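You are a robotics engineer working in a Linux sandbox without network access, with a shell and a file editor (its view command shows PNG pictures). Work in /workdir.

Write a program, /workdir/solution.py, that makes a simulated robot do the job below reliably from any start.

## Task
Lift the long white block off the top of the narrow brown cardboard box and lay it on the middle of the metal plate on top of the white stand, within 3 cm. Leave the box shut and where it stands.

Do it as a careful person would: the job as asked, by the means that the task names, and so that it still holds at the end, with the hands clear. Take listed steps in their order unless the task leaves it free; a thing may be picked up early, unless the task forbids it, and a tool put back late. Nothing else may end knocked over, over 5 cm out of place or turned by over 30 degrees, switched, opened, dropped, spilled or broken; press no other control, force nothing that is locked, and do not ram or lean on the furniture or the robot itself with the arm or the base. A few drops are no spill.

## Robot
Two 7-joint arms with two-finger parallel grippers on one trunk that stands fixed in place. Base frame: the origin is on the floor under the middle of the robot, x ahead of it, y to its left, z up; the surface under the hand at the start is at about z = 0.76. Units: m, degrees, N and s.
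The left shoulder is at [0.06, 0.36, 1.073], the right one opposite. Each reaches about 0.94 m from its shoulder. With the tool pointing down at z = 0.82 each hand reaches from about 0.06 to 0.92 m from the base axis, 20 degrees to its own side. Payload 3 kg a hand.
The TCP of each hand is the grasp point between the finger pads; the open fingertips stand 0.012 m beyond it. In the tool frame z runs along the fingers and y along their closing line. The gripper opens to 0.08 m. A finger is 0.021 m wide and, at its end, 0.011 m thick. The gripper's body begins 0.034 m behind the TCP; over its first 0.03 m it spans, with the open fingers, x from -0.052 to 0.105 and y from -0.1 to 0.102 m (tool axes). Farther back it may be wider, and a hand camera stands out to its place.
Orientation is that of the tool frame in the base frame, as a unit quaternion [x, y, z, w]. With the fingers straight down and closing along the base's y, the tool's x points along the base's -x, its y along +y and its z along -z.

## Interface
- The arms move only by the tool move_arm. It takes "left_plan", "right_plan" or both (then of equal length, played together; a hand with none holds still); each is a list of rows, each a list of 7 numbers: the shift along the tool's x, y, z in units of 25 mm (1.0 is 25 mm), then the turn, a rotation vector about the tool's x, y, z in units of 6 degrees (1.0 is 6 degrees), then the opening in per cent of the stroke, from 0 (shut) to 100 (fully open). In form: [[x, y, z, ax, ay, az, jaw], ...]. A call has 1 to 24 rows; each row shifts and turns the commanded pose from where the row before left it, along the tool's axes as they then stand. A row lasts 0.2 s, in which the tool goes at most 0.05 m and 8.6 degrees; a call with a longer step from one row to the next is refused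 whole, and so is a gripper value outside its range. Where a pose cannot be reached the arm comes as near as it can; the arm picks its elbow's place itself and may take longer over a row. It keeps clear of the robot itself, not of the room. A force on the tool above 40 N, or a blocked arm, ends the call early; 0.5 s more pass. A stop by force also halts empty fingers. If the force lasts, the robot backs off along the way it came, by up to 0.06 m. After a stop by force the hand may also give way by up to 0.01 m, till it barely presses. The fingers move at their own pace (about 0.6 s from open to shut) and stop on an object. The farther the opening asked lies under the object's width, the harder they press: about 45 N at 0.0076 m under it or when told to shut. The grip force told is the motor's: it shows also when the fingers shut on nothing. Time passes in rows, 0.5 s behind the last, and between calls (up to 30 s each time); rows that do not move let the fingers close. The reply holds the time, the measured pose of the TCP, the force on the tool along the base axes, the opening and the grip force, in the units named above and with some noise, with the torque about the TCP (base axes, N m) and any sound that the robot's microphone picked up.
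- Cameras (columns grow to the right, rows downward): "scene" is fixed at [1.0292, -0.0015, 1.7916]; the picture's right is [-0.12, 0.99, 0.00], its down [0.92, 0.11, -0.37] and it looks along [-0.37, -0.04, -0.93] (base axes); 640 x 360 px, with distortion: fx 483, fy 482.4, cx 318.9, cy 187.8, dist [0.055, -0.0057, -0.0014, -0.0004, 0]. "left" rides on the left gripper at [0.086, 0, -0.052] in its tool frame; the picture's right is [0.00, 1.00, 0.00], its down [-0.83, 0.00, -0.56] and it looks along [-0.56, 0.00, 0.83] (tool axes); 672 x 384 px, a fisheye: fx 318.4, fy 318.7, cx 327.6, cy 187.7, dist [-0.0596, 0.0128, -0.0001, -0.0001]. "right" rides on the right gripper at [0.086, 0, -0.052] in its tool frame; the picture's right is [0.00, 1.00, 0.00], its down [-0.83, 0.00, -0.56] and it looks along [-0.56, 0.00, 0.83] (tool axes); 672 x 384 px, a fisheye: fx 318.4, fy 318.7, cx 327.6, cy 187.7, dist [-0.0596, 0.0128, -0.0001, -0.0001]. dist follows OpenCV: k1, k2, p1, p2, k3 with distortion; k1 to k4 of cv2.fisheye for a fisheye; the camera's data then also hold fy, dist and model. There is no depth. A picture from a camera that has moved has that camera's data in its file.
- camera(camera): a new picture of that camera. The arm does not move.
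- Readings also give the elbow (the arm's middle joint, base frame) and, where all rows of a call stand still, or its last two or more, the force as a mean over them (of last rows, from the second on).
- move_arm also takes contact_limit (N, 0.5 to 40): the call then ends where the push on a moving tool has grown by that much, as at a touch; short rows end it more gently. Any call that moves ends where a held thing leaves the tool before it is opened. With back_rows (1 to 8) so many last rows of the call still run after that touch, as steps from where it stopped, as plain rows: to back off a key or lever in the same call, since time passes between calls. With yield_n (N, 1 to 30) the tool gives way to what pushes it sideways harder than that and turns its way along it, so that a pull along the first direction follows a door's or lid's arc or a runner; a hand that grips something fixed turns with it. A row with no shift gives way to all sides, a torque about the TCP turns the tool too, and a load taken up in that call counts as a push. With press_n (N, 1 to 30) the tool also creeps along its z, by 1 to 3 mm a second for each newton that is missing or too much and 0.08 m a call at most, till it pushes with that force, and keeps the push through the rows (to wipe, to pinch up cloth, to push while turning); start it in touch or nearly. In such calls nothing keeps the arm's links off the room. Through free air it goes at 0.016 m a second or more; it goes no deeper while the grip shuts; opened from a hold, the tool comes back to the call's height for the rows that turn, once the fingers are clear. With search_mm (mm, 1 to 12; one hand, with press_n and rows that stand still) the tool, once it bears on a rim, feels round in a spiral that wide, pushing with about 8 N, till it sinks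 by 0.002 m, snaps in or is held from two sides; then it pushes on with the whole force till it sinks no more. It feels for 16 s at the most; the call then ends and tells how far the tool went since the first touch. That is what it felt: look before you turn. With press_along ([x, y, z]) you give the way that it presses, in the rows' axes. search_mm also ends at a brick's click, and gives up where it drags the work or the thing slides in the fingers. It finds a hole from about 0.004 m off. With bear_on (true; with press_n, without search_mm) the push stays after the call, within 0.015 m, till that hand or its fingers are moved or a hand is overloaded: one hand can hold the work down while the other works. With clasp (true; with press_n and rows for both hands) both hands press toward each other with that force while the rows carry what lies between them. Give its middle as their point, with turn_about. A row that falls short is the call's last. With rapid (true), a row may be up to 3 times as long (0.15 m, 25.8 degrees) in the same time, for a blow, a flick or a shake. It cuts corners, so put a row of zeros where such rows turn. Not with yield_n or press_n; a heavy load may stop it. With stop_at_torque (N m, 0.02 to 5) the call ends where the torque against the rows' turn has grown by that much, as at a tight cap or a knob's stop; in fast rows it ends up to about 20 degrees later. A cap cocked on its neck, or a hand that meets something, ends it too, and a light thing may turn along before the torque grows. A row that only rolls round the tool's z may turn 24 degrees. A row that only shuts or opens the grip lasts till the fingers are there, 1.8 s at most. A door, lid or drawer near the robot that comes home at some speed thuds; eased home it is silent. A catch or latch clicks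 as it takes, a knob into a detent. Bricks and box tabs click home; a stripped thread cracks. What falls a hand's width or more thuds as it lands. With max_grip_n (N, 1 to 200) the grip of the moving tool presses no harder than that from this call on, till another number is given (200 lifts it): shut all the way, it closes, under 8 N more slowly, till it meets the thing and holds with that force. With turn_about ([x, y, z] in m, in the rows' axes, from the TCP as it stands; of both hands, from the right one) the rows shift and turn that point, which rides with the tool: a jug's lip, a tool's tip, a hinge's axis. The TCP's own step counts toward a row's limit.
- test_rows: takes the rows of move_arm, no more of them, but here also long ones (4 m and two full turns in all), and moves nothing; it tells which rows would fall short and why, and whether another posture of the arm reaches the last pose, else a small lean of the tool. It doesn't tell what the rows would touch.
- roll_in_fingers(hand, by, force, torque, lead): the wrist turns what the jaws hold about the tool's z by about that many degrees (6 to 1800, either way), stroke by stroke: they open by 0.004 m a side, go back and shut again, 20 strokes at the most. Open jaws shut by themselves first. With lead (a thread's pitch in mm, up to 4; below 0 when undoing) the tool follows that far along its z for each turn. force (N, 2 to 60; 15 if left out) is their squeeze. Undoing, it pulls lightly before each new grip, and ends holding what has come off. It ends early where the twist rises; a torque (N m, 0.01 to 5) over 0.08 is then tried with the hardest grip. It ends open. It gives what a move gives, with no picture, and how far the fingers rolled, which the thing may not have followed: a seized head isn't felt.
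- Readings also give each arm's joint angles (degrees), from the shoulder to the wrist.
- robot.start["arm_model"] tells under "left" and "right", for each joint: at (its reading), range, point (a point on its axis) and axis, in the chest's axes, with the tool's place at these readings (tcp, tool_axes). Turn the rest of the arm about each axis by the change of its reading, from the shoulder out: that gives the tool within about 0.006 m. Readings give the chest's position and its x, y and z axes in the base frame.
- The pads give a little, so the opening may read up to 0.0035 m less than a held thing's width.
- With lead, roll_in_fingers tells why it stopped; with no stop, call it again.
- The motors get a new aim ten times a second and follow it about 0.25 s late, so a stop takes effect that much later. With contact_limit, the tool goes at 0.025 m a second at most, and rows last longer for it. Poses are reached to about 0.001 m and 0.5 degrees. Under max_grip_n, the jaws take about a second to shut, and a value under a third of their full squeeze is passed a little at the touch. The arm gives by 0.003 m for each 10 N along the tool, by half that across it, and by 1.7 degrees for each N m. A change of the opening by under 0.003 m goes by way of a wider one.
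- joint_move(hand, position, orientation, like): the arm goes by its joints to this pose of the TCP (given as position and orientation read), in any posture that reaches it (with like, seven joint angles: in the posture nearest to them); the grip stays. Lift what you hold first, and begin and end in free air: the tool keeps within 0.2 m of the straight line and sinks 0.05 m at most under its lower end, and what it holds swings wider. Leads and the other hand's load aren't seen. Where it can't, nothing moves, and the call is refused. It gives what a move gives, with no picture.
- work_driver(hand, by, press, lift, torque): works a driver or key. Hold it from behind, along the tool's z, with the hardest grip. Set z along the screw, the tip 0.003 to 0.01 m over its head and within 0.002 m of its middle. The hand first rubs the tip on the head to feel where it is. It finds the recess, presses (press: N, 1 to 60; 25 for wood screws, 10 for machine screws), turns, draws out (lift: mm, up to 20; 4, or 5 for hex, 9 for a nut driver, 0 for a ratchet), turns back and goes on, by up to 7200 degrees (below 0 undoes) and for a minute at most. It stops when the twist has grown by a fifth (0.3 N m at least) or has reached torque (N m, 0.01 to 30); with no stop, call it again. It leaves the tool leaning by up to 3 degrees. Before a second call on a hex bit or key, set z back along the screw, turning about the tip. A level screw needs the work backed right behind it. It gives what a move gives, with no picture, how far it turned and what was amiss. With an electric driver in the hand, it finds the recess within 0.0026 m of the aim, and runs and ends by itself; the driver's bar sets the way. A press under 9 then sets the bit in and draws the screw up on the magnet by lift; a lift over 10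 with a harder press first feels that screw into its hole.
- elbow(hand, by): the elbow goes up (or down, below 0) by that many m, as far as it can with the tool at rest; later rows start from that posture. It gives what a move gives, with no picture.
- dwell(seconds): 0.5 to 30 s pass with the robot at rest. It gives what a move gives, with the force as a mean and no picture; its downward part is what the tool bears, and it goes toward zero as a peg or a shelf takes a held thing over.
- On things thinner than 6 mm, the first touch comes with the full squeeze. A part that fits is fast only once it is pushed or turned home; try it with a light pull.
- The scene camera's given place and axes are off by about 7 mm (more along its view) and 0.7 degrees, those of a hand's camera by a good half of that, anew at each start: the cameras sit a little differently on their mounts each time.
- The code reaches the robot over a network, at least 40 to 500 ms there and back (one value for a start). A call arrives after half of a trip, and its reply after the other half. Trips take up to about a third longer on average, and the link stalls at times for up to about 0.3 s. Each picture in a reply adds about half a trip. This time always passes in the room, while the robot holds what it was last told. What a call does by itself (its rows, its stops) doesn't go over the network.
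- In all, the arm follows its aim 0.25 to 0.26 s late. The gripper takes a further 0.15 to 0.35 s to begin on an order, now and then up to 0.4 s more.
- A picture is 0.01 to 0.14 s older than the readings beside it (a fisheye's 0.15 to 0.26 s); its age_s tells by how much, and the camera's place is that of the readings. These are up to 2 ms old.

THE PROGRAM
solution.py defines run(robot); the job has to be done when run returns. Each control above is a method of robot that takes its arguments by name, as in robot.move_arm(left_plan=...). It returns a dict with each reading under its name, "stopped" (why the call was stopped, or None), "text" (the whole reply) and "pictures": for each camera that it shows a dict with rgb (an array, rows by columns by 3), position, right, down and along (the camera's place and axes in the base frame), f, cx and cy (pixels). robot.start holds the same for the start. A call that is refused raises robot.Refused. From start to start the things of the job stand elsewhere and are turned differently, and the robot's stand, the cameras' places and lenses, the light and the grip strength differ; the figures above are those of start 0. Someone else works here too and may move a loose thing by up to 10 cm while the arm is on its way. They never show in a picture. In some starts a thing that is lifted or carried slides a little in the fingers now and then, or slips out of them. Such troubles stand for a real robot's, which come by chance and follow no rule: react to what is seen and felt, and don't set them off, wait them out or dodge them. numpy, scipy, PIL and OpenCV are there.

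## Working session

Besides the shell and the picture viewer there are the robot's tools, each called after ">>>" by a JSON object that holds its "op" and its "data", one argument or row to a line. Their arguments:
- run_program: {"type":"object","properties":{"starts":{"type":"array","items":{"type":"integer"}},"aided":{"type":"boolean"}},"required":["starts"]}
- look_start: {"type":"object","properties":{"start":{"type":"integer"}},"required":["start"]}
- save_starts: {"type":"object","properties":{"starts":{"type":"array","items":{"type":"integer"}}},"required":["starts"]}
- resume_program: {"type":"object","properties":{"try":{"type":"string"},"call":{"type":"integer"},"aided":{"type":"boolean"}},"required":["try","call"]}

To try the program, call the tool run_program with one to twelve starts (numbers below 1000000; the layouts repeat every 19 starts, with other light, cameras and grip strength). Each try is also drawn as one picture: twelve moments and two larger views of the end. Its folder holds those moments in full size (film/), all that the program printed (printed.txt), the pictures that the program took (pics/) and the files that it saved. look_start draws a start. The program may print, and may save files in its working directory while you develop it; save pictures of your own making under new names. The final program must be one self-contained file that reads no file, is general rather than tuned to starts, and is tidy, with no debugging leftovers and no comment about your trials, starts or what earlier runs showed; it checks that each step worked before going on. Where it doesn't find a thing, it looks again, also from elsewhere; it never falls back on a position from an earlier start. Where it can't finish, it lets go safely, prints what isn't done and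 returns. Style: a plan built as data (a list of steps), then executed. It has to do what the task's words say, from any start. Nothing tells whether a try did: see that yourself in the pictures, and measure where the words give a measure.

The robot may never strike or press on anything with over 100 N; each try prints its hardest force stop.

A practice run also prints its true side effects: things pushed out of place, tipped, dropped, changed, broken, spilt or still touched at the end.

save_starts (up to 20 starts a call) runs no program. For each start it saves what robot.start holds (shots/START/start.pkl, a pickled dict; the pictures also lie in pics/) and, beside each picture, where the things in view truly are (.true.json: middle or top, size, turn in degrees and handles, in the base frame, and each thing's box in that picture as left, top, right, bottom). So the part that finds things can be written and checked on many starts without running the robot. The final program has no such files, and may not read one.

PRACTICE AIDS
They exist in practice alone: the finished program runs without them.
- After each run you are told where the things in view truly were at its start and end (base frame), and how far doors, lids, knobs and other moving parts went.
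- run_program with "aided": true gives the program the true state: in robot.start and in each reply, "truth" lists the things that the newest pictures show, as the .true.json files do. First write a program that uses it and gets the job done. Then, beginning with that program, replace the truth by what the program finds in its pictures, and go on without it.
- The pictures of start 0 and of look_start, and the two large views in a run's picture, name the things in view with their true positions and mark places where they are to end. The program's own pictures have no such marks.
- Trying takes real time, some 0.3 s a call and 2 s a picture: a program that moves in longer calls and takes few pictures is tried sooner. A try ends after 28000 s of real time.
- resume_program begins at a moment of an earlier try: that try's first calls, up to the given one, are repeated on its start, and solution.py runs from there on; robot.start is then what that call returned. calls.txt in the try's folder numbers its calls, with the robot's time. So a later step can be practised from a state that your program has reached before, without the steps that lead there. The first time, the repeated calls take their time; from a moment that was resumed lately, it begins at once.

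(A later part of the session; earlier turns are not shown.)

>>> {"op": "run_program", "data": {
  "starts": [1000,1001,1002,1003,1004,1005,1006,1007,1008,1009]
}}

```text
start 1000: the program ran to its end; ended at 48 s after 31 calls; force stops 0; side effects: none; picture: runs/023_start1000/film.png
truly, at the start (base frame, m): white block middle [0.612, 0.011, 0.883]; mounting plate top [0.9, -0.19, 0.928], turned -90.0 degrees; cardboard box lid middle [0.661, 0.005, 0.874], turned to -0.0 degrees (shut 0.0, open 150.0); cardboard box middle [0.657, 0.005, 0.816], turned -93.0 degrees; yellow sticky flag middle [0.535, -0.202, 0.777], turned 85.0 degrees; yellow sticky flag middle [0.599, -0.219, 0.779], turned 178.0 degrees; usb lead middle [0.666, 0.154, 0.764]; flat usb plug middle [0.516, 0.306, 0.764], turned -5.0 degrees
truly, at the end (base frame, m): white block middle [0.898, -0.187, 0.936]; mounting plate top [0.9, -0.19, 0.928], turned -90.0 degrees; yellow sticky flag middle [0.599, -0.219, 0.779], turned 178.0 degrees; yellow sticky flag middle [0.535, -0.202, 0.777], turned 85.0 degrees; cardboard box lid middle [0.661, 0.005, 0.874], turned to -0.0 degrees (shut 0.0, open 150.0); black board middle [0.634, -0.226, 0.768], turned -92.0 degrees; control box power switch middle [0.802, -0.236, 0.796], turned to 9.0 degrees (shut -9.0, open 9.0); clear button middle [0.802, -0.212, 0.796], slid to -0.0 (shut 0.0, open 0.002); home button middle [0.802, -0.19, 0.797], slid to -0.0 (shut 0.0, open 0.002); cardboard box middle [0.657, 0.005, 0.816], turned -93.0 degrees; self test button middle [0.802, -0.166, 0.798], slid to -0.0 (shut 0.0, open 0.002)
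truly, parts that move: cardboard box lid turns from 0 (shut) to 150 (open) degrees: -0 at the start, -0 to -0 on the way, -0 at the end; self test button slides from 0 (shut) to 2 (open) mm: -0 at the start, -0 to -0 on the way, -0 at the end; home button slides from 0 (shut) to 2 (open) mm: -0 at the start, -0 to -0 on the way, -0 at the end; clear button slides from 0 (shut) to 2 (open) mm: -0 at the start, -0 to -0 on the way, -0 at the end; control box power switch turns from -9 (shut) to 9 (open) degrees: 9 at the start, 9 to 9 on the way, 9 at the end
The block lies 0.2 cm from the plate's middle.
Done.

start 1001: the program ran to its end; ended at 96 s after 73 calls; force stops 0; side effects: none; picture: runs/023_start1001/film.png
truly, at the start (base frame, m): white block middle [0.649, 0.174, 0.883]; mounting plate top [0.9, -0.04, 0.928], turned -90.0 degrees; cardboard box lid middle [0.661, 0.155, 0.874], turned to -0.0 degrees (shut 0.0, open 150.0); flat usb plug middle [0.516, 0.456, 0.764], turned -5.0 degrees; cardboard box middle [0.657, 0.155, 0.816], turned -93.0 degrees; usb lead middle [0.666, 0.304, 0.764]; data plug middle [0.612, 0.455, 0.764], turned 30.0 degrees; yellow sticky flag middle [0.599, -0.069, 0.779], turned 178.0 degrees; black board middle [0.634, -0.077, 0.768], turned -92.0 degrees; yellow sticky flag middle [0.535, -0.052, 0.777], turned 85.0 degrees; yellow sticky flag middle [0.574, -0.318, 0.76], turned 138.0 degrees; small screwdriver middle [0.613, -0.394, 0.767], turned -53.0 degrees; jog button middle [0.68, 0.57, 0.803], slid to -0.0 (shut 0.0, open 0.003); data lead middle [0.767, 0.242, 0.766]; driver bit middle [0.679, -0.399, 0.763], turned -88.0 degrees
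truly, at the end (base frame, m): white block middle [0.897, -0.037, 0.936]; mounting plate top [0.9, -0.04, 0.928], turned -90.0 degrees; yellow sticky flag middle [0.574, -0.318, 0.76], turned 138.0 degrees; yellow sticky flag middle [0.599, -0.069, 0.779], turned 178.0 degrees; small screwdriver middle [0.613, -0.394, 0.767], turned -53.0 degrees; yellow sticky flag middle [0.535, -0.052, 0.777], turned 85.0 degrees; black board middle [0.634, -0.077, 0.768], turned -92.0 degrees; driver bit middle [0.679, -0.399, 0.763], turned -88.0 degrees; yellow jar lid middle [0.761, -0.494, 0.844], turned -90.0 degrees; sticky note pad middle [0.66, -0.439, 0.769], turned -70.0 degrees; flat usb plug middle [0.516, 0.456, 0.764], turned -5.0 degrees
truly, parts that move: cardboard box lid turns from 0 (shut) to 150 (open) degrees: -0 at the start, -0 to -0 on the way, -0 at the end; jog button slides from 0 (shut) to 3 (open) mm: -0 at the start, -0 to -0 on the way, -0 at the end; self test button slides from 0 (shut) to 2 (open) mm: -0 at the start, -0 to -0 on the way, -0 at the end; home button slides from 0 (shut) to 2 (open) mm: -0 at the start, -0 to -0 on the way, -0 at the end; clear button slides from 0 (shut) to 2 (open) mm: -0 at the start, -0 to -0 on the way, -0 at the end; control box power switch turns from -9 (shut) to 9 (open) degrees: 9 at the start, 9 to 9 on the way, 9 at the end
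Could not lift the block: stopped in row 5 (right hand): the held thing left the tool; the commanded pose is now the measured one.
Could not lift the block: stopped in row 5 (right hand): the held thing left the tool; the commanded pose is now the measured one.
The block lies 0.3 cm from the plate's middle.
Done.

start 1002: the program ran to its end; ended at 163 s after 76 calls; force stops 0; side effects: none; picture: runs/023_start1002/film.png
truly, at the start (base frame, m): white block middle [0.662, 0.08, 0.883]; mounting plate top [0.95, -0.14, 0.928], turned -90.0 degrees; yellow sticky flag middle [0.585, -0.152, 0.777], turned 85.0 degrees; cardboard box lid middle [0.711, 0.054, 0.874], turned to -0.0 degrees (shut 0.0, open 150.0); yellow sticky flag middle [0.649, -0.169, 0.779], turned 178.0 degrees; black board middle [0.684, -0.177, 0.768], turned -92.0 degrees; data plug middle [0.662, 0.355, 0.764], turned 30.0 degrees; flat usb plug middle [0.566, 0.356, 0.764], turned -5.0 degrees; usb lead middle [0.716, 0.204, 0.764]; jog button middle [0.73, 0.47, 0.803], slid to -0.0 (shut 0.0, open 0.003); red stop knob middle [0.792, 0.47, 0.819], slid to 0.0 (shut 0.0, open 0.007)
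truly, at the end (base frame, m): white block middle [0.949, -0.143, 0.936]; mounting plate top [0.95, -0.14, 0.928], turned -90.0 degrees; yellow sticky flag middle [0.585, -0.152, 0.777], turned 85.0 degrees; yellow sticky flag middle [0.649, -0.169, 0.779], turned 178.0 degrees; black board middle [0.684, -0.177, 0.768], turned -92.0 degrees; cardboard box lid middle [0.711, 0.054, 0.874], turned to -0.0 degrees (shut 0.0, open 150.0); yellow sticky flag middle [0.624, -0.418, 0.76], turned 138.0 degrees
truly, parts that move: cardboard box lid turns from 0 (shut) to 150 (open) degrees: -0 at the start, -0 to -0 on the way, -0 at the end; jog button slides from 0 (shut) to 3 (open) mm: -0 at the start, -0 to -0 on the way, -0 at the end; red stop knob slides from 0 (shut) to 7 (open) mm: 0 at the start, 0 to 0 on the way, 0 at the end; self test button slides from 0 (shut) to 2 (open) mm: -0 at the start, -0 to -0 on the way, -0 at the end; home button slides from 0 (shut) to 2 (open) mm: -0 at the start, -0 to -0 on the way, -0 at the end; clear button slides from 0 (shut) to 2 (open) mm: -0 at the start, -0 to -0 on the way, -0 at the end; control box power switch turns from -9 (shut) to 9 (open) degrees: 9 at the start, 9 to 9 on the way, 9 at the end
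Could not carry the block: stopped in row 9 (right hand): the held thing left the tool; the commanded pose is now the measured one.
The block lies 0.3 cm from the plate's middle.
Done.

start 1003: the program ran to its end; ended at 45 s after 31 calls; force stops 0; side effects: none; picture: runs/023_start1003/film.png
truly, at the start (base frame, m): white block middle [0.717, 0.059, 0.883]; mounting plate top [0.95, -0.14, 0.928], turned -90.0 degrees; cardboard box lid middle [0.711, 0.055, 0.874], turned to -0.0 degrees (shut 0.0, open 150.0); flat usb plug middle [0.566, 0.356, 0.764], turned -5.0 degrees; cardboard box middle [0.707, 0.055, 0.816], turned -93.0 degrees; data plug middle [0.662, 0.356, 0.764], turned 30.0 degrees; usb lead middle [0.716, 0.204, 0.764]
truly, at the end (base frame, m): white block middle [0.945, -0.141, 0.936]; mounting plate top [0.95, -0.14, 0.928], turned -90.0 degrees; yellow sticky flag middle [0.585, -0.152, 0.777], turned 85.0 degrees; yellow sticky flag middle [0.649, -0.169, 0.779], turned 178.0 degrees; black board middle [0.684, -0.176, 0.768], turned -92.0 degrees; cardboard box lid middle [0.711, 0.055, 0.874], turned to -0.0 degrees (shut 0.0, open 150.0); yellow sticky flag middle [0.624, -0.418, 0.76], turned 138.0 degrees
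truly, parts that move: cardboard box lid turns from 0 (shut) to 150 (open) degrees: -0 at the start, -0 to -0 on the way, -0 at the end; home button slides from 0 (shut) to 2 (open) mm: -0 at the start, -0 to -0 on the way, -0 at the end; clear button slides from 0 (shut) to 2 (open) mm: -0 at the start, -0 to -0 on the way, -0 at the end; control box power switch turns from -9 (shut) to 9 (open) degrees: 9 at the start, 9 to 9 on the way, 9 at the end; self test button slides from 0 (shut) to 2 (open) mm: -0 at the start, -0 to -0 on the way, -0 at the end
The block lies 0.1 cm from the plate's middle.
Done.

start 1004: the program ran to its end; ended at 50 s after 31 calls; force stops 0; side effects: none; picture: runs/023_start1004/film.png
truly, at the start (base frame, m): white block middle [0.712, 0.093, 0.883]; mounting plate top [0.9, -0.09, 0.928], turned -90.0 degrees; cardboard box lid middle [0.661, 0.105, 0.874], turned to -0.0 degrees (shut 0.0, open 150.0); yellow sticky flag middle [0.535, -0.102, 0.777], turned 85.0 degrees; yellow sticky flag middle [0.599, -0.119, 0.779], turned 178.0 degrees; cardboard box middle [0.657, 0.105, 0.816], turned -93.0 degrees; yellow sticky flag middle [0.574, -0.368, 0.76], turned 138.0 degrees; black board middle [0.634, -0.127, 0.768], turned -92.0 degrees
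truly, at the end (base frame, m): white block middle [0.896, -0.089, 0.936]; mounting plate top [0.9, -0.09, 0.928], turned -90.0 degrees; yellow sticky flag middle [0.599, -0.119, 0.779], turned 178.0 degrees; yellow sticky flag middle [0.535, -0.102, 0.777], turned 85.0 degrees; black board middle [0.634, -0.127, 0.768], turned -92.0 degrees; yellow sticky flag middle [0.574, -0.368, 0.76], turned 138.0 degrees; small screwdriver middle [0.613, -0.444, 0.767], turned -53.0 degrees; control box power switch middle [0.802, -0.137, 0.796], turned to 9.0 degrees (shut -9.0, open 9.0); clear button middle [0.802, -0.112, 0.796], slid to -0.0 (shut 0.0, open 0.002); flat usb plug middle [0.516, 0.406, 0.764], turned -5.0 degrees
truly, parts that move: cardboard box lid turns from 0 (shut) to 150 (open) degrees: -0 at the start, -0 to -0 on the way, -0 at the end; control box power switch turns from -9 (shut) to 9 (open) degrees: 9 at the start, 9 to 9 on the way, 9 at the end; self test button slides from 0 (shut) to 2 (open) mm: -0 at the start, -0 to -0 on the way, -0 at the end; home button slides from 0 (shut) to 2 (open) mm: -0 at the start, -0 to -0 on the way, -0 at the end; clear button slides from 0 (shut) to 2 (open) mm: -0 at the start, -0 to -0 on the way, -0 at the end
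The block lies 0.2 cm from the plate's middle.
Done.

start 1005: the program ran to its end; ended at 57 s after 31 calls; force stops 0; side effects: none; picture: runs/023_start1005/film.png
truly, at the start (base frame, m): white block middle [0.683, -0.003, 0.883]; mounting plate top [0.9, -0.19, 0.928], turned -90.0 degrees; cardboard box lid middle [0.661, 0.005, 0.874], turned to -0.0 degrees (shut 0.0, open 150.0); data plug middle [0.612, 0.305, 0.764], turned 30.0 degrees; flat usb plug middle [0.516, 0.306, 0.764], turned -5.0 degrees; usb lead middle [0.666, 0.154, 0.764]; yellow sticky flag middle [0.535, -0.202, 0.777], turned 85.0 degrees; jog button middle [0.68, 0.42, 0.803], slid to -0.0 (shut 0.0, open 0.003); yellow sticky flag middle [0.599, -0.219, 0.779], turned 178.0 degrees; red stop knob middle [0.742, 0.42, 0.819], slid to 0.0 (shut 0.0, open 0.007); cardboard box middle [0.657, 0.005, 0.816], turned -93.0 degrees; black board middle [0.634, -0.227, 0.768], turned -92.0 degrees; jog pendant middle [0.71, 0.42, 0.78], turned -90.0 degrees; data lead middle [0.767, 0.092, 0.766]
truly, at the end (base frame, m): white block middle [0.897, -0.19, 0.936]; mounting plate top [0.9, -0.19, 0.928], turned -90.0 degrees; yellow sticky flag middle [0.599, -0.219, 0.779], turned 178.0 degrees; yellow sticky flag middle [0.535, -0.202, 0.777], turned 85.0 degrees; cardboard box lid middle [0.661, 0.005, 0.874], turned to -0.0 degrees (shut 0.0, open 150.0); black board middle [0.634, -0.227, 0.768], turned -92.0 degrees; control box power switch middle [0.802, -0.237, 0.796], turned to 9.0 degrees (shut -9.0, open 9.0); clear button middle [0.802, -0.212, 0.796], slid to -0.0 (shut 0.0, open 0.002); home button middle [0.802, -0.19, 0.797], slid to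 -0.0 (shut 0.0, open 0.002); cardboard box middle [0.657, 0.005, 0.816], turned -93.0 degrees; self test button middle [0.802, -0.166, 0.798], slid to -0.0 (shut 0.0, open 0.002)
truly, parts that move: cardboard box lid turns from 0 (shut) to 150 (open) degrees: -0 at the start, -0 to -0 on the way, -0 at the end; jog button slides from 0 (shut) to 3 (open) mm: -0 at the start, -0 to -0 on the way, -0 at the end; red stop knob slides from 0 (shut) to 7 (open) mm: 0 at the start, 0 to 0 on the way, 0 at the end; home button slides from 0 (shut) to 2 (open) mm: -0 at the start, -0 to -0 on the way, -0 at the end; clear button slides from 0 (shut) to 2 (open) mm: -0 at the start, -0 to -0 on the way, -0 at the end; control box power switch turns from -9 (shut) to 9 (open) degrees: 9 at the start, 9 to 9 on the way, 9 at the end; self test button slides from 0 (shut) to 2 (open) mm: -0 at the start, -0 to -0 on the way, -0 at the end
The block lies 0.2 cm from the plate's middle.
Done.

start 1006: the program ran to its end; ended at 52 s after 31 calls; force stops 0; side effects: none; picture: runs/023_start1006/film.png
truly, at the start (base frame, m): white block middle [0.692, 0.066, 0.883]; mounting plate top [0.9, -0.14, 0.928], turned -90.0 degrees; cardboard box lid middle [0.661, 0.055, 0.874], turned to -0.0 degrees (shut 0.0, open 150.0); cardboard box middle [0.657, 0.055, 0.816], turned -93.0 degrees; usb lead middle [0.666, 0.204, 0.764]; flat usb plug middle [0.516, 0.356, 0.764], turned -5.0 degrees; data plug middle [0.612, 0.355, 0.764], turned 30.0 degrees
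truly, at the end (base frame, m): white block middle [0.896, -0.139, 0.936]; mounting plate top [0.9, -0.14, 0.928], turned -90.0 degrees; yellow sticky flag middle [0.599, -0.169, 0.779], turned 178.0 degrees; yellow sticky flag middle [0.535, -0.152, 0.777], turned 85.0 degrees; black board middle [0.634, -0.177, 0.768], turned -92.0 degrees; cardboard box lid middle [0.661, 0.055, 0.874], turned to -0.0 degrees (shut 0.0, open 150.0); yellow sticky flag middle [0.574, -0.418, 0.76], turned 138.0 degrees; control box power switch middle [0.802, -0.187, 0.796], turned to 9.0 degrees (shut -9.0, open 9.0); clear button middle [0.802, -0.162, 0.796], slid to -0.0 (shut 0.0, open 0.002); home button middle [0.802, -0.14, 0.797], slid to -0.0 (shut 0.0, open 0.002); self test button middle [0.802, -0.116, 0.798], slid to -0.0 (shut 0.0, open 0.002)
truly, parts that move: cardboard box lid turns from 0 (shut) to 150 (open) degrees: -0 at the start, -0 to -0 on the way, -0 at the end; self test button slides from 0 (shut) to 2 (open) mm: -0 at the start, -0 to -0 on the way, -0 at the end; home button slides from 0 (shut) to 2 (open) mm: -0 at the start, -0 to -0 on the way, -0 at the end; clear button slides from 0 (shut) to 2 (open) mm: -0 at the start, -0 to -0 on the way, -0 at the end; control box power switch turns from -9 (shut) to 9 (open) degrees: 9 at the start, 9 to 9 on the way, 9 at the end
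The block lies 0.1 cm from the plate's middle.
Done.

start 1007: the program ran to its end; ended at 54 s after 31 calls; force stops 0; side effects: none; picture: runs/023_start1007/film.png
truly, at the start (base frame, m): white block middle [0.705, 0.092, 0.883]; mounting plate top [0.9, -0.09, 0.928], turned -90.0 degrees; cardboard box lid middle [0.661, 0.105, 0.874], turned to -0.0 degrees (shut 0.0, open 150.0); yellow sticky flag middle [0.599, -0.119, 0.779], turned 178.0 degrees; cardboard box middle [0.657, 0.105, 0.816], turned -93.0 degrees; yellow sticky flag middle [0.535, -0.102, 0.777], turned 85.0 degrees; black board middle [0.634, -0.127, 0.768], turned -92.0 degrees; yellow sticky flag middle [0.574, -0.368, 0.76], turned 138.0 degrees; usb lead middle [0.666, 0.254, 0.764]; flat usb plug middle [0.516, 0.406, 0.764], turned -5.0 degrees; small screwdriver middle [0.613, -0.444, 0.767], turned -53.0 degrees; data plug middle [0.612, 0.405, 0.764], turned 30.0 degrees; driver bit middle [0.679, -0.449, 0.763], turned -88.0 degrees; data lead middle [0.767, 0.192, 0.766]; sticky note pad middle [0.66, -0.489, 0.769], turned -70.0 degrees; yellow jar lid middle [0.761, -0.544, 0.844], turned -90.0 degrees
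truly, at the end (base frame, m): white block middle [0.897, -0.09, 0.936]; mounting plate top [0.9, -0.09, 0.928], turned -90.0 degrees; yellow sticky flag middle [0.599, -0.119, 0.779], turned 178.0 degrees; yellow sticky flag middle [0.535, -0.102, 0.777], turned 85.0 degrees; black board middle [0.634, -0.127, 0.768], turned -92.0 degrees; yellow sticky flag middle [0.574, -0.368, 0.76], turned 138.0 degrees; small screwdriver middle [0.613, -0.444, 0.767], turned -53.0 degrees; control box power switch middle [0.802, -0.137, 0.796], turned to 9.0 degrees (shut -9.0, open 9.0); clear button middle [0.802, -0.112, 0.796], slid to -0.0 (shut 0.0, open 0.002); flat usb plug middle [0.516, 0.406, 0.764], turned -5.0 degrees
truly, parts that move: cardboard box lid turns from 0 (shut) to 150 (open) degrees: -0 at the start, -0 to -0 on the way, -0 at the end; control box power switch turns from -9 (shut) to 9 (open) degrees: 9 at the start, 9 to 9 on the way, 9 at the end; self test button slides from 0 (shut) to 2 (open) mm: -0 at the start, -0 to -0 on the way, -0 at the end; home button slides from 0 (shut) to 2 (open) mm: -0 at the start, -0 to -0 on the way, -0 at the end; clear button slides from 0 (shut) to 2 (open) mm: -0 at the start, -0 to -0 on the way, -0 at the end
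The block lies 0.2 cm from the plate's middle.
Done.

start 1008: the program ran to its end; ended at 51 s after 31 calls; force stops 0; side effects: none; picture: runs/023_start1008/film.png
truly, at the start (base frame, m): white block middle [0.615, 0.084, 0.883]; mounting plate top [0.9, -0.09, 0.928], turned -90.0 degrees; cardboard box lid middle [0.661, 0.105, 0.874], turned to -0.0 degrees (shut 0.0, open 150.0); cardboard box middle [0.657, 0.105, 0.816], turned -93.0 degrees; flat usb plug middle [0.516, 0.406, 0.764], turned -5.0 degrees; usb lead middle [0.666, 0.254, 0.764]; data plug middle [0.612, 0.405, 0.764], turned 30.0 degrees
truly, at the end (base frame, m): white block middle [0.897, -0.09, 0.936]; mounting plate top [0.9, -0.09, 0.928], turned -90.0 degrees; yellow sticky flag middle [0.599, -0.119, 0.779], turned 178.0 degrees; yellow sticky flag middle [0.535, -0.102, 0.777], turned 85.0 degrees; black board middle [0.634, -0.127, 0.768], turned -92.0 degrees; yellow sticky flag middle [0.574, -0.368, 0.76], turned 138.0 degrees; small screwdriver middle [0.613, -0.444, 0.767], turned -53.0 degrees; control box power switch middle [0.802, -0.137, 0.796], turned to 9.0 degrees (shut -9.0, open 9.0); clear button middle [0.802, -0.112, 0.796], slid to -0.0 (shut 0.0, open 0.002); flat usb plug middle [0.516, 0.406, 0.764], turned -5.0 degrees
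truly, parts that move: cardboard box lid turns from 0 (shut) to 150 (open) degrees: -0 at the start, -0 to -0 on the way, -0 at the end; self test button slides from 0 (shut) to 2 (open) mm: -0 at the start, -0 to -0 on the way, -0 at the end; home button slides from 0 (shut) to 2 (open) mm: -0 at the start, -0 to -0 on the way, -0 at the end; clear button slides from 0 (shut) to 2 (open) mm: -0 at the start, -0 to -0 on the way, -0 at the end; control box power switch turns from -9 (shut) to 9 (open) degrees: 9 at the start, 9 to 9 on the way, 9 at the end
The block lies 0.2 cm from the plate's middle.
Done.

start 1009: the program ran to its end; ended at 53 s after 31 calls; force stops 0; side effects: none; picture: runs/023_start1009/film.png
truly, at the start (base frame, m): white block middle [0.618, 0.079, 0.883]; mounting plate top [0.9, -0.14, 0.928], turned -90.0 degrees; cardboard box lid middle [0.661, 0.055, 0.874], turned to -0.0 degrees (shut 0.0, open 150.0); cardboard box middle [0.657, 0.055, 0.816], turned -93.0 degrees; usb lead middle [0.666, 0.204, 0.764]; data lead middle [0.767, 0.143, 0.766]; data plug middle [0.612, 0.356, 0.764], turned 30.0 degrees; flat usb plug middle [0.516, 0.356, 0.764], turned -5.0 degrees; yellow sticky flag middle [0.535, -0.152, 0.777], turned 85.0 degrees; yellow sticky flag middle [0.599, -0.169, 0.779], turned 178.0 degrees; jog button middle [0.68, 0.47, 0.803], slid to -0.0 (shut 0.0, open 0.003); red stop knob middle [0.742, 0.47, 0.819], slid to 0.0 (shut 0.0, open 0.007); black board middle [0.634, -0.176, 0.768], turned -92.0 degrees
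truly, at the end (base frame, m): white block middle [0.895, -0.139, 0.936]; mounting plate top [0.9, -0.14, 0.928], turned -90.0 degrees; yellow sticky flag middle [0.599, -0.169, 0.779], turned 178.0 degrees; yellow sticky flag middle [0.535, -0.152, 0.777], turned 85.0 degrees; black board middle [0.634, -0.176, 0.768], turned -92.0 degrees; cardboard box lid middle [0.661, 0.055, 0.874], turned to -0.0 degrees (shut 0.0, open 150.0); yellow sticky flag middle [0.574, -0.418, 0.76], turned 138.0 degrees; control box power switch middle [0.802, -0.186, 0.796], turned to 9.0 degrees (shut -9.0, open 9.0); clear button middle [0.802, -0.162, 0.796], slid to -0.0 (shut 0.0, open 0.002); home button middle [0.802, -0.14, 0.797], slid to -0.0 (shut 0.0, open 0.002); self test button middle [0.802, -0.116, 0.798], slid to -0.0 (shut 0.0, open 0.002)
truly, parts that move: cardboard box lid turns from 0 (shut) to 150 (open) degrees: -0 at the start, -0 to -0 on the way, -0 at the end; jog button slides from 0 (shut) to 3 (open) mm: -0 at the start, -0 to -0 on the way, -0 at the end; red stop knob slides from 0 (shut) to 7 (open) mm: 0 at the start, 0 to 0 on the way, 0 at the end; self test button slides from 0 (shut) to 2 (open) mm: -0 at the start, -0 to -0 on the way, -0 at the end; home button slides from 0 (shut) to 2 (open) mm: -0 at the start, -0 to -0 on the way, -0 at the end; clear button slides from 0 (shut) to 2 (open) mm: -0 at the start, -0 to -0 on the way, -0 at the end; control box power switch turns from -9 (shut) to 9 (open) degrees: 9 at the start, 9 to 9 on the way, 9 at the end
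The block lies 0.1 cm from the plate's middle.
Done.
```

View /workdir/runs/023_start1002/film.png

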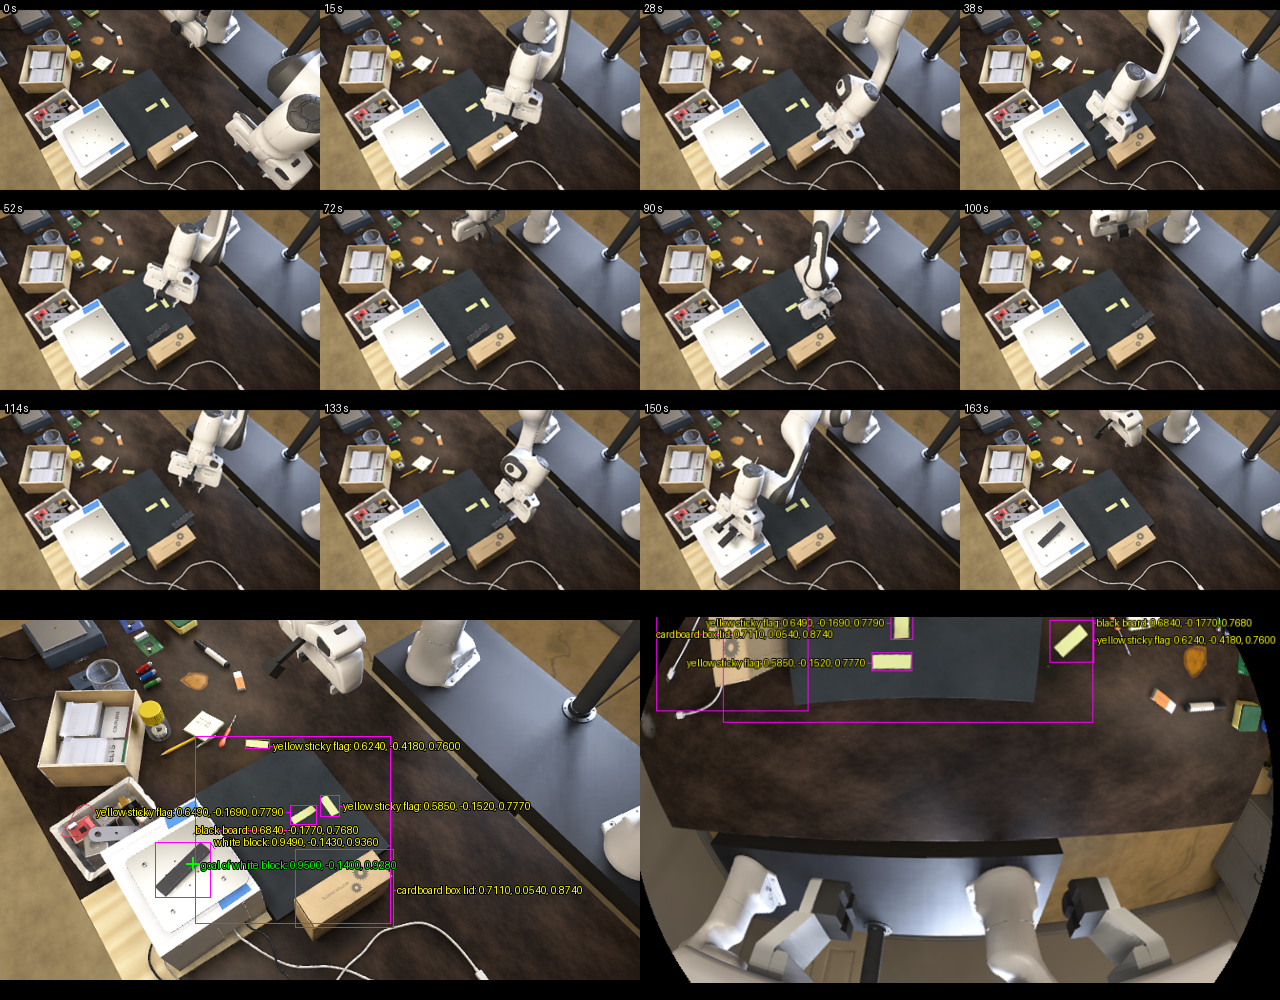

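>>> {"op": "run_program", "data": {
  "starts": [1010,1011,1012,1013,1014,1015,1016,1017,1018]
}}

```text
start 1010: the program ran to its end; ended at 50 s after 31 calls; force stops 0; side effects: none; picture: runs/024_start1010/film.png
truly, at the start (base frame, m): white block middle [0.711, 0.048, 0.883]; mounting plate top [0.95, -0.14, 0.928], turned -90.0 degrees; cardboard box lid middle [0.711, 0.054, 0.874], turned to -0.0 degrees (shut 0.0, open 150.0); flat usb plug middle [0.566, 0.356, 0.764], turned -5.0 degrees; data plug middle [0.662, 0.355, 0.764], turned 30.0 degrees; usb lead middle [0.716, 0.204, 0.764]; cardboard box middle [0.707, 0.055, 0.816], turned -93.0 degrees; jog button middle [0.73, 0.47, 0.803], slid to -0.0 (shut 0.0, open 0.003); red stop knob middle [0.792, 0.47, 0.819], slid to 0.0 (shut 0.0, open 0.007); yellow sticky flag middle [0.585, -0.152, 0.777], turned 85.0 degrees; data lead middle [0.817, 0.142, 0.766]; jog pendant middle [0.76, 0.47, 0.78], turned -90.0 degrees; yellow sticky flag middle [0.649, -0.169, 0.779], turned 178.0 degrees
truly, at the end (base frame, m): white block middle [0.948, -0.141, 0.936]; mounting plate top [0.95, -0.14, 0.928], turned -90.0 degrees; yellow sticky flag middle [0.585, -0.152, 0.777], turned 85.0 degrees; yellow sticky flag middle [0.649, -0.169, 0.779], turned 178.0 degrees; black board middle [0.684, -0.177, 0.768], turned -92.0 degrees; cardboard box lid middle [0.711, 0.054, 0.874], turned to -0.0 degrees (shut 0.0, open 150.0); yellow sticky flag middle [0.624, -0.418, 0.76], turned 138.0 degrees
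truly, parts that move: cardboard box lid turns from 0 (shut) to 150 (open) degrees: -0 at the start, -0 to -0 on the way, -0 at the end; jog button slides from 0 (shut) to 3 (open) mm: -0 at the start, -0 to -0 on the way, -0 at the end; red stop knob slides from 0 (shut) to 7 (open) mm: 0 at the start, 0 to 0 on the way, 0 at the end; self test button slides from 0 (shut) to 2 (open) mm: -0 at the start, -0 to -0 on the way, -0 at the end; home button slides from 0 (shut) to 2 (open) mm: -0 at the start, -0 to -0 on the way, -0 at the end; clear button slides from 0 (shut) to 2 (open) mm: -0 at the start, -0 to -0 on the way, -0 at the end; control box power switch turns from -9 (shut) to 9 (open) degrees: 9 at the start, 9 to 9 on the way, 9 at the end
The block lies 0.2 cm from the plate's middle.
Done.

start 1011: the program ran to its end; ended at 70 s after 52 calls; force stops 0; side effects: none; picture: runs/024_start1011/film.png
truly, at the start (base frame, m): white block middle [0.627, -0.016, 0.883]; mounting plate top [0.9, -0.19, 0.928], turned -90.0 degrees; yellow sticky flag middle [0.535, -0.202, 0.777], turned 85.0 degrees; yellow sticky flag middle [0.599, -0.219, 0.779], turned 178.0 degrees; cardboard box lid middle [0.661, 0.005, 0.874], turned to -0.0 degrees (shut 0.0, open 150.0); black board middle [0.634, -0.227, 0.768], turned -92.0 degrees; yellow sticky flag middle [0.574, -0.468, 0.76], turned 138.0 degrees; cardboard box middle [0.657, 0.005, 0.816], turned -93.0 degrees
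truly, at the end (base frame, m): white block middle [0.896, -0.191, 0.936]; mounting plate top [0.9, -0.19, 0.928], turned -90.0 degrees; yellow sticky flag middle [0.599, -0.219, 0.779], turned 178.0 degrees; yellow sticky flag middle [0.535, -0.202, 0.777], turned 85.0 degrees; cardboard box lid middle [0.661, 0.005, 0.874], turned to -0.0 degrees (shut 0.0, open 150.0); black board middle [0.634, -0.227, 0.768], turned -92.0 degrees; control box power switch middle [0.802, -0.237, 0.796], turned to 9.0 degrees (shut -9.0, open 9.0); clear button middle [0.802, -0.212, 0.796], slid to -0.0 (shut 0.0, open 0.002); home button middle [0.802, -0.19, 0.797], slid to -0.0 (shut 0.0, open 0.002); cardboard box middle [0.657, 0.005, 0.816], turned -93.0 degrees; self test button middle [0.802, -0.166, 0.798], slid to -0.0 (shut 0.0, open 0.002)
truly, parts that move: cardboard box lid turns from 0 (shut) to 150 (open) degrees: -0 at the start, -0 to -0 on the way, -0 at the end; self test button slides from 0 (shut) to 2 (open) mm: -0 at the start, -0 to -0 on the way, -0 at the end; home button slides from 0 (shut) to 2 (open) mm: -0 at the start, -0 to -0 on the way, -0 at the end; clear button slides from 0 (shut) to 2 (open) mm: -0 at the start, -0 to -0 on the way, -0 at the end; control box power switch turns from -9 (shut) to 9 (open) degrees: 9 at the start, 9 to 9 on the way, 9 at the end
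Could not lift the block: stopped in row 5 (right hand): the held thing left the tool; the commanded pose is now the measured one.
The block lies 0.0 cm from the plate's middle.
Done.

start 1012: the program ran to its end; ended at 79 s after 52 calls; force stops 0; side effects: none; picture: runs/024_start1012/film.png
truly, at the start (base frame, m): white block middle [0.674, 0.002, 0.883]; mounting plate top [0.9, -0.19, 0.928], turned -90.0 degrees; cardboard box lid middle [0.661, 0.005, 0.874], turned to -0.0 degrees (shut 0.0, open 150.0); cardboard box middle [0.657, 0.005, 0.816], turned -93.0 degrees; yellow sticky flag middle [0.599, -0.219, 0.779], turned 178.0 degrees; yellow sticky flag middle [0.535, -0.202, 0.777], turned 85.0 degrees; black board middle [0.634, -0.227, 0.768], turned -92.0 degrees; usb lead middle [0.666, 0.154, 0.764]; yellow sticky flag middle [0.574, -0.468, 0.76], turned 138.0 degrees; flat usb plug middle [0.516, 0.306, 0.764], turned -5.0 degrees; data plug middle [0.612, 0.305, 0.764], turned 30.0 degrees
truly, at the end (base frame, m): white block middle [0.898, -0.191, 0.936]; mounting plate top [0.9, -0.19, 0.928], turned -90.0 degrees; yellow sticky flag middle [0.599, -0.219, 0.779], turned 178.0 degrees; yellow sticky flag middle [0.535, -0.202, 0.777], turned 85.0 degrees; cardboard box lid middle [0.661, 0.005, 0.874], turned to -0.0 degrees (shut 0.0, open 150.0); black board middle [0.634, -0.227, 0.768], turned -92.0 degrees; control box power switch middle [0.802, -0.237, 0.796], turned to 9.0 degrees (shut -9.0, open 9.0); clear button middle [0.802, -0.212, 0.796], slid to -0.0 (shut 0.0, open 0.002); home button middle [0.802, -0.19, 0.797], slid to -0.0 (shut 0.0, open 0.002); cardboard box middle [0.657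, 0.005, 0.816], turned -93.0 degrees; self test button middle [0.802, -0.166, 0.798], slid to -0.0 (shut 0.0, open 0.002)
truly, parts that move: cardboard box lid turns from 0 (shut) to 150 (open) degrees: -0 at the start, -0 to -0 on the way, -0 at the end; self test button slides from 0 (shut) to 2 (open) mm: -0 at the start, -0 to -0 on the way, -0 at the end; home button slides from 0 (shut) to 2 (open) mm: -0 at the start, -0 to -0 on the way, -0 at the end; clear button slides from 0 (shut) to 2 (open) mm: -0 at the start, -0 to -0 on the way, -0 at the end; control box power switch turns from -9 (shut) to 9 (open) degrees: 9 at the start, 9 to 9 on the way, 9 at the end
Could not lift the block: stopped in row 5 (right hand): the held thing left the tool; the commanded pose is now the measured one.
The block lies 0.2 cm from the plate's middle.
Done.

start 1013: the program ran to its end; ended at 113 s after 75 calls; force stops 0; side effects: none; picture: runs/024_start1013/film.png
truly, at the start (base frame, m): white block middle [0.657, 0.023, 0.883]; mounting plate top [0.9, -0.19, 0.928], turned -90.0 degrees; cardboard box lid middle [0.661, 0.005, 0.874], turned to -0.0 degrees (shut 0.0, open 150.0); yellow sticky flag middle [0.599, -0.219, 0.779], turned 178.0 degrees; yellow sticky flag middle [0.535, -0.202, 0.777], turned 85.0 degrees; black board middle [0.634, -0.226, 0.768], turned -92.0 degrees; yellow sticky flag middle [0.574, -0.468, 0.76], turned 138.0 degrees
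truly, at the end (base frame, m): white block middle [0.897, -0.189, 0.936]; mounting plate top [0.9, -0.19, 0.928], turned -90.0 degrees; yellow sticky flag middle [0.599, -0.219, 0.779], turned 178.0 degrees; yellow sticky flag middle [0.535, -0.202, 0.777], turned 85.0 degrees; cardboard box lid middle [0.661, 0.005, 0.874], turned to -0.0 degrees (shut 0.0, open 150.0); black board middle [0.634, -0.226, 0.768], turned -92.0 degrees; control box power switch middle [0.802, -0.236, 0.796], turned to 9.0 degrees (shut -9.0, open 9.0); clear button middle [0.802, -0.212, 0.796], slid to -0.0 (shut 0.0, open 0.002); home button middle [0.802, -0.19, 0.797], slid to -0.0 (shut 0.0, open 0.002); cardboard box middle [0.657, 0.005, 0.816], turned -93.0 degrees; self test button middle [0.802, -0.166, 0.798], slid to -0.0 (shut 0.0, open 0.002)
truly, parts that move: cardboard box lid turns from 0 (shut) to 150 (open) degrees: -0 at the start, -0 to -0 on the way, -0 at the end; self test button slides from 0 (shut) to 2 (open) mm: -0 at the start, -0 to -0 on the way, -0 at the end; home button slides from 0 (shut) to 2 (open) mm: -0 at the start, -0 to -0 on the way, -0 at the end; clear button slides from 0 (shut) to 2 (open) mm: -0 at the start, -0 to -0 on the way, -0 at the end; control box power switch turns from -9 (shut) to 9 (open) degrees: 9 at the start, 9 to 9 on the way, 9 at the end
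Could not carry the block: stopped in row 1 (right hand): the held thing left the tool; the commanded pose is now the measured one.
Could not lift the block: stopped in row 5 (right hand): the held thing left the tool; the commanded pose is now the measured one.
The block lies 0.3 cm from the plate's middle.
Done.

start 1014: the program ran to its end; ended at 51 s after 31 calls; force stops 0; side effects: none; picture: runs/024_start1014/film.png
truly, at the start (base frame, m): white block middle [0.706, 0.034, 0.883]; mounting plate top [0.9, -0.14, 0.928], turned -90.0 degrees; cardboard box lid middle [0.661, 0.055, 0.874], turned to -0.0 degrees (shut 0.0, open 150.0); cardboard box middle [0.657, 0.055, 0.816], turned -93.0 degrees; yellow sticky flag middle [0.599, -0.169, 0.779], turned 178.0 degrees; yellow sticky flag middle [0.535, -0.152, 0.777], turned 85.0 degrees; black board middle [0.634, -0.176, 0.768], turned -92.0 degrees; usb lead middle [0.666, 0.204, 0.764]; yellow sticky flag middle [0.574, -0.418, 0.76], turned 138.0 degrees; data lead middle [0.767, 0.143, 0.766]; small screwdriver middle [0.613, -0.494, 0.767], turned -53.0 degrees; data plug middle [0.612, 0.356, 0.764], turned 30.0 degrees; driver bit middle [0.679, -0.498, 0.763], turned -88.0 degrees; flat usb plug middle [0.516, 0.356, 0.764], turned -5.0 degrees
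truly, at the end (base frame, m): white block middle [0.897, -0.141, 0.936]; mounting plate top [0.9, -0.14, 0.928], turned -90.0 degrees; yellow sticky flag middle [0.599, -0.169, 0.779], turned 178.0 degrees; yellow sticky flag middle [0.535, -0.152, 0.777], turned 85.0 degrees; black board middle [0.634, -0.176, 0.768], turned -92.0 degrees; cardboard box lid middle [0.661, 0.055, 0.874], turned to -0.0 degrees (shut 0.0, open 150.0); yellow sticky flag middle [0.574, -0.418, 0.76], turned 138.0 degrees; control box power switch middle [0.802, -0.186, 0.796], turned to 9.0 degrees (shut -9.0, open 9.0); clear button middle [0.802, -0.162, 0.796], slid to -0.0 (shut 0.0, open 0.002); home button middle [0.802, -0.14, 0.797], slid to -0.0 (shut 0.0, open 0.002); self test button middle [0.802, -0.116, 0.798], slid to -0.0 (shut 0.0, open 0.002)
truly, parts that move: cardboard box lid turns from 0 (shut) to 150 (open) degrees: -0 at the start, -0 to -0 on the way, -0 at the end; control box power switch turns from -9 (shut) to 9 (open) degrees: 9 at the start, 9 to 9 on the way, 9 at the end; self test button slides from 0 (shut) to 2 (open) mm: -0 at the start, -0 to -0 on the way, -0 at the end; home button slides from 0 (shut) to 2 (open) mm: -0 at the start, -0 to -0 on the way, -0 at the end; clear button slides from 0 (shut) to 2 (open) mm: -0 at the start, -0 to -0 on the way, -0 at the end
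The block lies 0.2 cm from the plate's middle.
Done.

start 1015: the program ran to its end; ended at 51 s after 31 calls; force stops 0; side effects: none; picture: runs/024_start1015/film.png
truly, at the start (base frame, m): white block middle [0.676, 0.085, 0.883]; mounting plate top [0.9, -0.09, 0.928], turned -90.0 degrees; cardboard box lid middle [0.661, 0.105, 0.874], turned to -0.0 degrees (shut 0.0, open 150.0); usb lead middle [0.666, 0.254, 0.764]; data plug middle [0.612, 0.405, 0.764], turned 30.0 degrees; flat usb plug middle [0.516, 0.406, 0.764], turned -5.0 degrees; cardboard box middle [0.657, 0.105, 0.816], turned -93.0 degrees; jog button middle [0.68, 0.52, 0.803], slid to -0.0 (shut 0.0, open 0.003); red stop knob middle [0.742, 0.52, 0.819], slid to 0.0 (shut 0.0, open 0.007); data lead middle [0.767, 0.192, 0.766]; jog pendant middle [0.71, 0.52, 0.78], turned -90.0 degrees; yellow sticky flag middle [0.574, -0.368, 0.76], turned 138.0 degrees; yellow sticky flag middle [0.535, -0.102, 0.777], turned 85.0 degrees; yellow sticky flag middle [0.599, -0.119, 0.779], turned 178.0 degrees; black board middle [0.634, -0.127, 0.768], turned -92.0 degrees; small screwdriver middle [0.613, -0.444, 0.767], turned -53.0 degrees
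truly, at the end (base frame, m): white block middle [0.896, -0.087, 0.936]; mounting plate top [0.9, -0.09, 0.928], turned -90.0 degrees; yellow sticky flag middle [0.599, -0.119, 0.779], turned 178.0 degrees; yellow sticky flag middle [0.535, -0.102, 0.777], turned 85.0 degrees; black board middle [0.634, -0.127, 0.768], turned -92.0 degrees; yellow sticky flag middle [0.574, -0.368, 0.76], turned 138.0 degrees; small screwdriver middle [0.613, -0.444, 0.767], turned -53.0 degrees; control box power switch middle [0.802, -0.137, 0.796], turned to 9.0 degrees (shut -9.0, open 9.0); clear button middle [0.802, -0.112, 0.796], slid to -0.0 (shut 0.0, open 0.002); flat usb plug middle [0.516, 0.406, 0.764], turned -5.0 degrees
truly, parts that move: cardboard box lid turns from 0 (shut) to 150 (open) degrees: -0 at the start, -0 to -0 on the way, -0 at the end; jog button slides from 0 (shut) to 3 (open) mm: -0 at the start, -0 to -0 on the way, -0 at the end; red stop knob slides from 0 (shut) to 7 (open) mm: 0 at the start, 0 to 0 on the way, 0 at the end; control box power switch turns from -9 (shut) to 9 (open) degrees: 9 at the start, 9 to 9 on the way, 9 at the end; self test button slides from 0 (shut) to 2 (open) mm: -0 at the start, -0 to -0 on the way, -0 at the end; home button slides from 0 (shut) to 2 (open) mm: -0 at the start, -0 to -0 on the way, -0 at the end; clear button slides from 0 (shut) to 2 (open) mm: -0 at the start, -0 to -0 on the way, -0 at the end
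The block lies 0.5 cm from the plate's middle.
Done.

start 1016: the program ran to its end; ended at 70 s after 52 calls; force stops 0; side effects: none; picture: runs/024_start1016/film.png
truly, at the start (base frame, m): white block middle [0.679, 0.002, 0.883]; mounting plate top [0.9, -0.19, 0.928], turned -90.0 degrees; cardboard box lid middle [0.661, 0.005, 0.874], turned to -0.0 degrees (shut 0.0, open 150.0); yellow sticky flag middle [0.599, -0.219, 0.779], turned 178.0 degrees; yellow sticky flag middle [0.535, -0.202, 0.777], turned 85.0 degrees; black board middle [0.634, -0.226, 0.768], turned -92.0 degrees; yellow sticky flag middle [0.574, -0.468, 0.76], turned 138.0 degrees; cardboard box middle [0.657, 0.005, 0.816], turned -93.0 degrees; usb lead middle [0.666, 0.154, 0.764]; small screwdriver middle [0.613, -0.544, 0.767], turned -53.0 degrees
truly, at the end (base frame, m): white block middle [0.896, -0.191, 0.936]; mounting plate top [0.9, -0.19, 0.928], turned -90.0 degrees; yellow sticky flag middle [0.599, -0.219, 0.779], turned 178.0 degrees; yellow sticky flag middle [0.535, -0.202, 0.777], turned 85.0 degrees; cardboard box lid middle [0.661, 0.005, 0.874], turned to -0.0 degrees (shut 0.0, open 150.0); black board middle [0.634, -0.226, 0.768], turned -92.0 degrees; control box power switch middle [0.802, -0.236, 0.796], turned to 9.0 degrees (shut -9.0, open 9.0); clear button middle [0.802, -0.212, 0.796], slid to -0.0 (shut 0.0, open 0.002); home button middle [0.802, -0.19, 0.797], slid to -0.0 (shut 0.0, open 0.002); cardboard box middle [0.657, 0.005, 0.816], turned -93.0 degrees; self test button middle [0.802, -0.166, 0.798], slid to -0.0 (shut 0.0, open 0.002)
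truly, parts that move: cardboard box lid turns from 0 (shut) to 150 (open) degrees: -0 at the start, -0 to -0 on the way, -0 at the end; self test button slides from 0 (shut) to 2 (open) mm: -0 at the start, -0 to -0 on the way, -0 at the end; home button slides from 0 (shut) to 2 (open) mm: -0 at the start, -0 to -0 on the way, -0 at the end; clear button slides from 0 (shut) to 2 (open) mm: -0 at the start, -0 to -0 on the way, -0 at the end; control box power switch turns from -9 (shut) to 9 (open) degrees: 9 at the start, 9 to 9 on the way, 9 at the end
Could not lift the block: stopped in row 5 (right hand): the held thing left the tool; the commanded pose is now the measured one.
The block lies 0.2 cm from the plate's middle.
Done.

start 1017: the program ran to its end; ended at 46 s after 31 calls; force stops 0; side effects: none; picture: runs/024_start1017/film.png
truly, at the start (base frame, m): white block middle [0.671, -0.014, 0.883]; mounting plate top [0.9, -0.19, 0.928], turned -90.0 degrees; cardboard box lid middle [0.661, 0.005, 0.874], turned to -0.0 degrees (shut 0.0, open 150.0); yellow sticky flag middle [0.599, -0.219, 0.779], turned 178.0 degrees; yellow sticky flag middle [0.535, -0.202, 0.777], turned 85.0 degrees; black board middle [0.634, -0.226, 0.768], turned -92.0 degrees; yellow sticky flag middle [0.574, -0.468, 0.76], turned 138.0 degrees; cardboard box middle [0.657, 0.005, 0.816], turned -93.0 degrees; small screwdriver middle [0.613, -0.544, 0.767], turned -53.0 degrees
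truly, at the end (base frame, m): white block middle [0.896, -0.189, 0.936]; mounting plate top [0.9, -0.19, 0.928], turned -90.0 degrees; yellow sticky flag middle [0.599, -0.219, 0.779], turned 178.0 degrees; yellow sticky flag middle [0.535, -0.202, 0.777], turned 85.0 degrees; cardboard box lid middle [0.661, 0.005, 0.874], turned to -0.0 degrees (shut 0.0, open 150.0); black board middle [0.634, -0.226, 0.768], turned -92.0 degrees; control box power switch middle [0.802, -0.236, 0.796], turned to 9.0 degrees (shut -9.0, open 9.0); clear button middle [0.802, -0.212, 0.796], slid to -0.0 (shut 0.0, open 0.002); home button middle [0.802, -0.19, 0.797], slid to -0.0 (shut 0.0, open 0.002); cardboard box middle [0.657, 0.005, 0.816], turned -93.0 degrees; self test button middle [0.802, -0.166, 0.798], slid to -0.0 (shut 0.0, open 0.002)
truly, parts that move: cardboard box lid turns from 0 (shut) to 150 (open) degrees: -0 at the start, -0 to -0 on the way, -0 at the end; self test button slides from 0 (shut) to 2 (open) mm: -0 at the start, -0 to -0 on the way, -0 at the end; home button slides from 0 (shut) to 2 (open) mm: -0 at the start, -0 to -0 on the way, -0 at the end; clear button slides from 0 (shut) to 2 (open) mm: -0 at the start, -0 to -0 on the way, -0 at the end; control box power switch turns from -9 (shut) to 9 (open) degrees: 9 at the start, 9 to 9 on the way, 9 at the end
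The block lies 0.4 cm from the plate's middle.
Done.

start 1018: the program ran to its end; ended at 48 s after 31 calls; force stops 0; side effects: none; picture: runs/024_start1018/film.png
truly, at the start (base frame, m): white block middle [0.634, 0.188, 0.883]; mounting plate top [0.9, 0.01, 0.928], turned -90.0 degrees; cardboard box lid middle [0.661, 0.205, 0.874], turned to -0.0 degrees (shut 0.0, open 150.0); yellow sticky flag middle [0.574, -0.268, 0.76], turned 138.0 degrees; cardboard box middle [0.657, 0.205, 0.816], turned -93.0 degrees; small screwdriver middle [0.613, -0.344, 0.767], turned -53.0 degrees; yellow sticky flag middle [0.599, -0.019, 0.779], turned 178.0 degrees; black board middle [0.634, -0.026, 0.768], turned -92.0 degrees; yellow jar lid middle [0.761, -0.444, 0.844], turned -90.0 degrees; driver bit middle [0.679, -0.348, 0.763], turned -88.0 degrees; flat usb plug middle [0.516, 0.506, 0.764], turned -5.0 degrees; yellow sticky flag middle [0.535, -0.002, 0.777], turned 85.0 degrees; sticky note pad middle [0.66, -0.389, 0.769], turned -70.0 degrees; usb lead middle [0.666, 0.354, 0.764]; yellow pencil middle [0.714, -0.376, 0.764], turned -92.0 degrees; data plug middle [0.612, 0.506, 0.764], turned 30.0 degrees
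truly, at the end (base frame, m): white block middle [0.895, 0.008, 0.936]; mounting plate top [0.9, 0.01, 0.928], turned -90.0 degrees; yellow sticky flag middle [0.574, -0.268, 0.76], turned 138.0 degrees; small screwdriver middle [0.613, -0.344, 0.767], turned -53.0 degrees; yellow jar lid middle [0.761, -0.444, 0.844], turned -90.0 degrees; driver bit middle [0.679, -0.348, 0.763], turned -88.0 degrees; sticky note pad middle [0.66, -0.389, 0.769], turned -70.0 degrees; yellow sticky flag middle [0.599, -0.019, 0.779], turned 178.0 degrees; yellow pencil middle [0.714, -0.376, 0.764], turned -92.0 degrees; yellow sticky flag middle [0.535, -0.002, 0.777], turned 85.0 degrees; black board middle [0.634, -0.026, 0.768], turned -92.0 degrees; flat usb plug middle [0.516, 0.506, 0.764], turned -5.0 degrees
truly, parts that move: cardboard box lid turns from 0 (shut) to 150 (open) degrees: -0 at the start, -0 to -0 on the way, -0 at the end; self test button slides from 0 (shut) to 2 (open) mm: -0 at the start, -0 to -0 on the way, -0 at the end; home button slides from 0 (shut) to 2 (open) mm: -0 at the start, -0 to -0 on the way, -0 at the end; clear button slides from 0 (shut) to 2 (open) mm: -0 at the start, -0 to -0 on the way, -0 at the end; control box power switch turns from -9 (shut) to 9 (open) degrees: 9 at the start, 9 to 9 on the way, 9 at the end
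The block lies 0.3 cm from the plate's middle.
Done.
```

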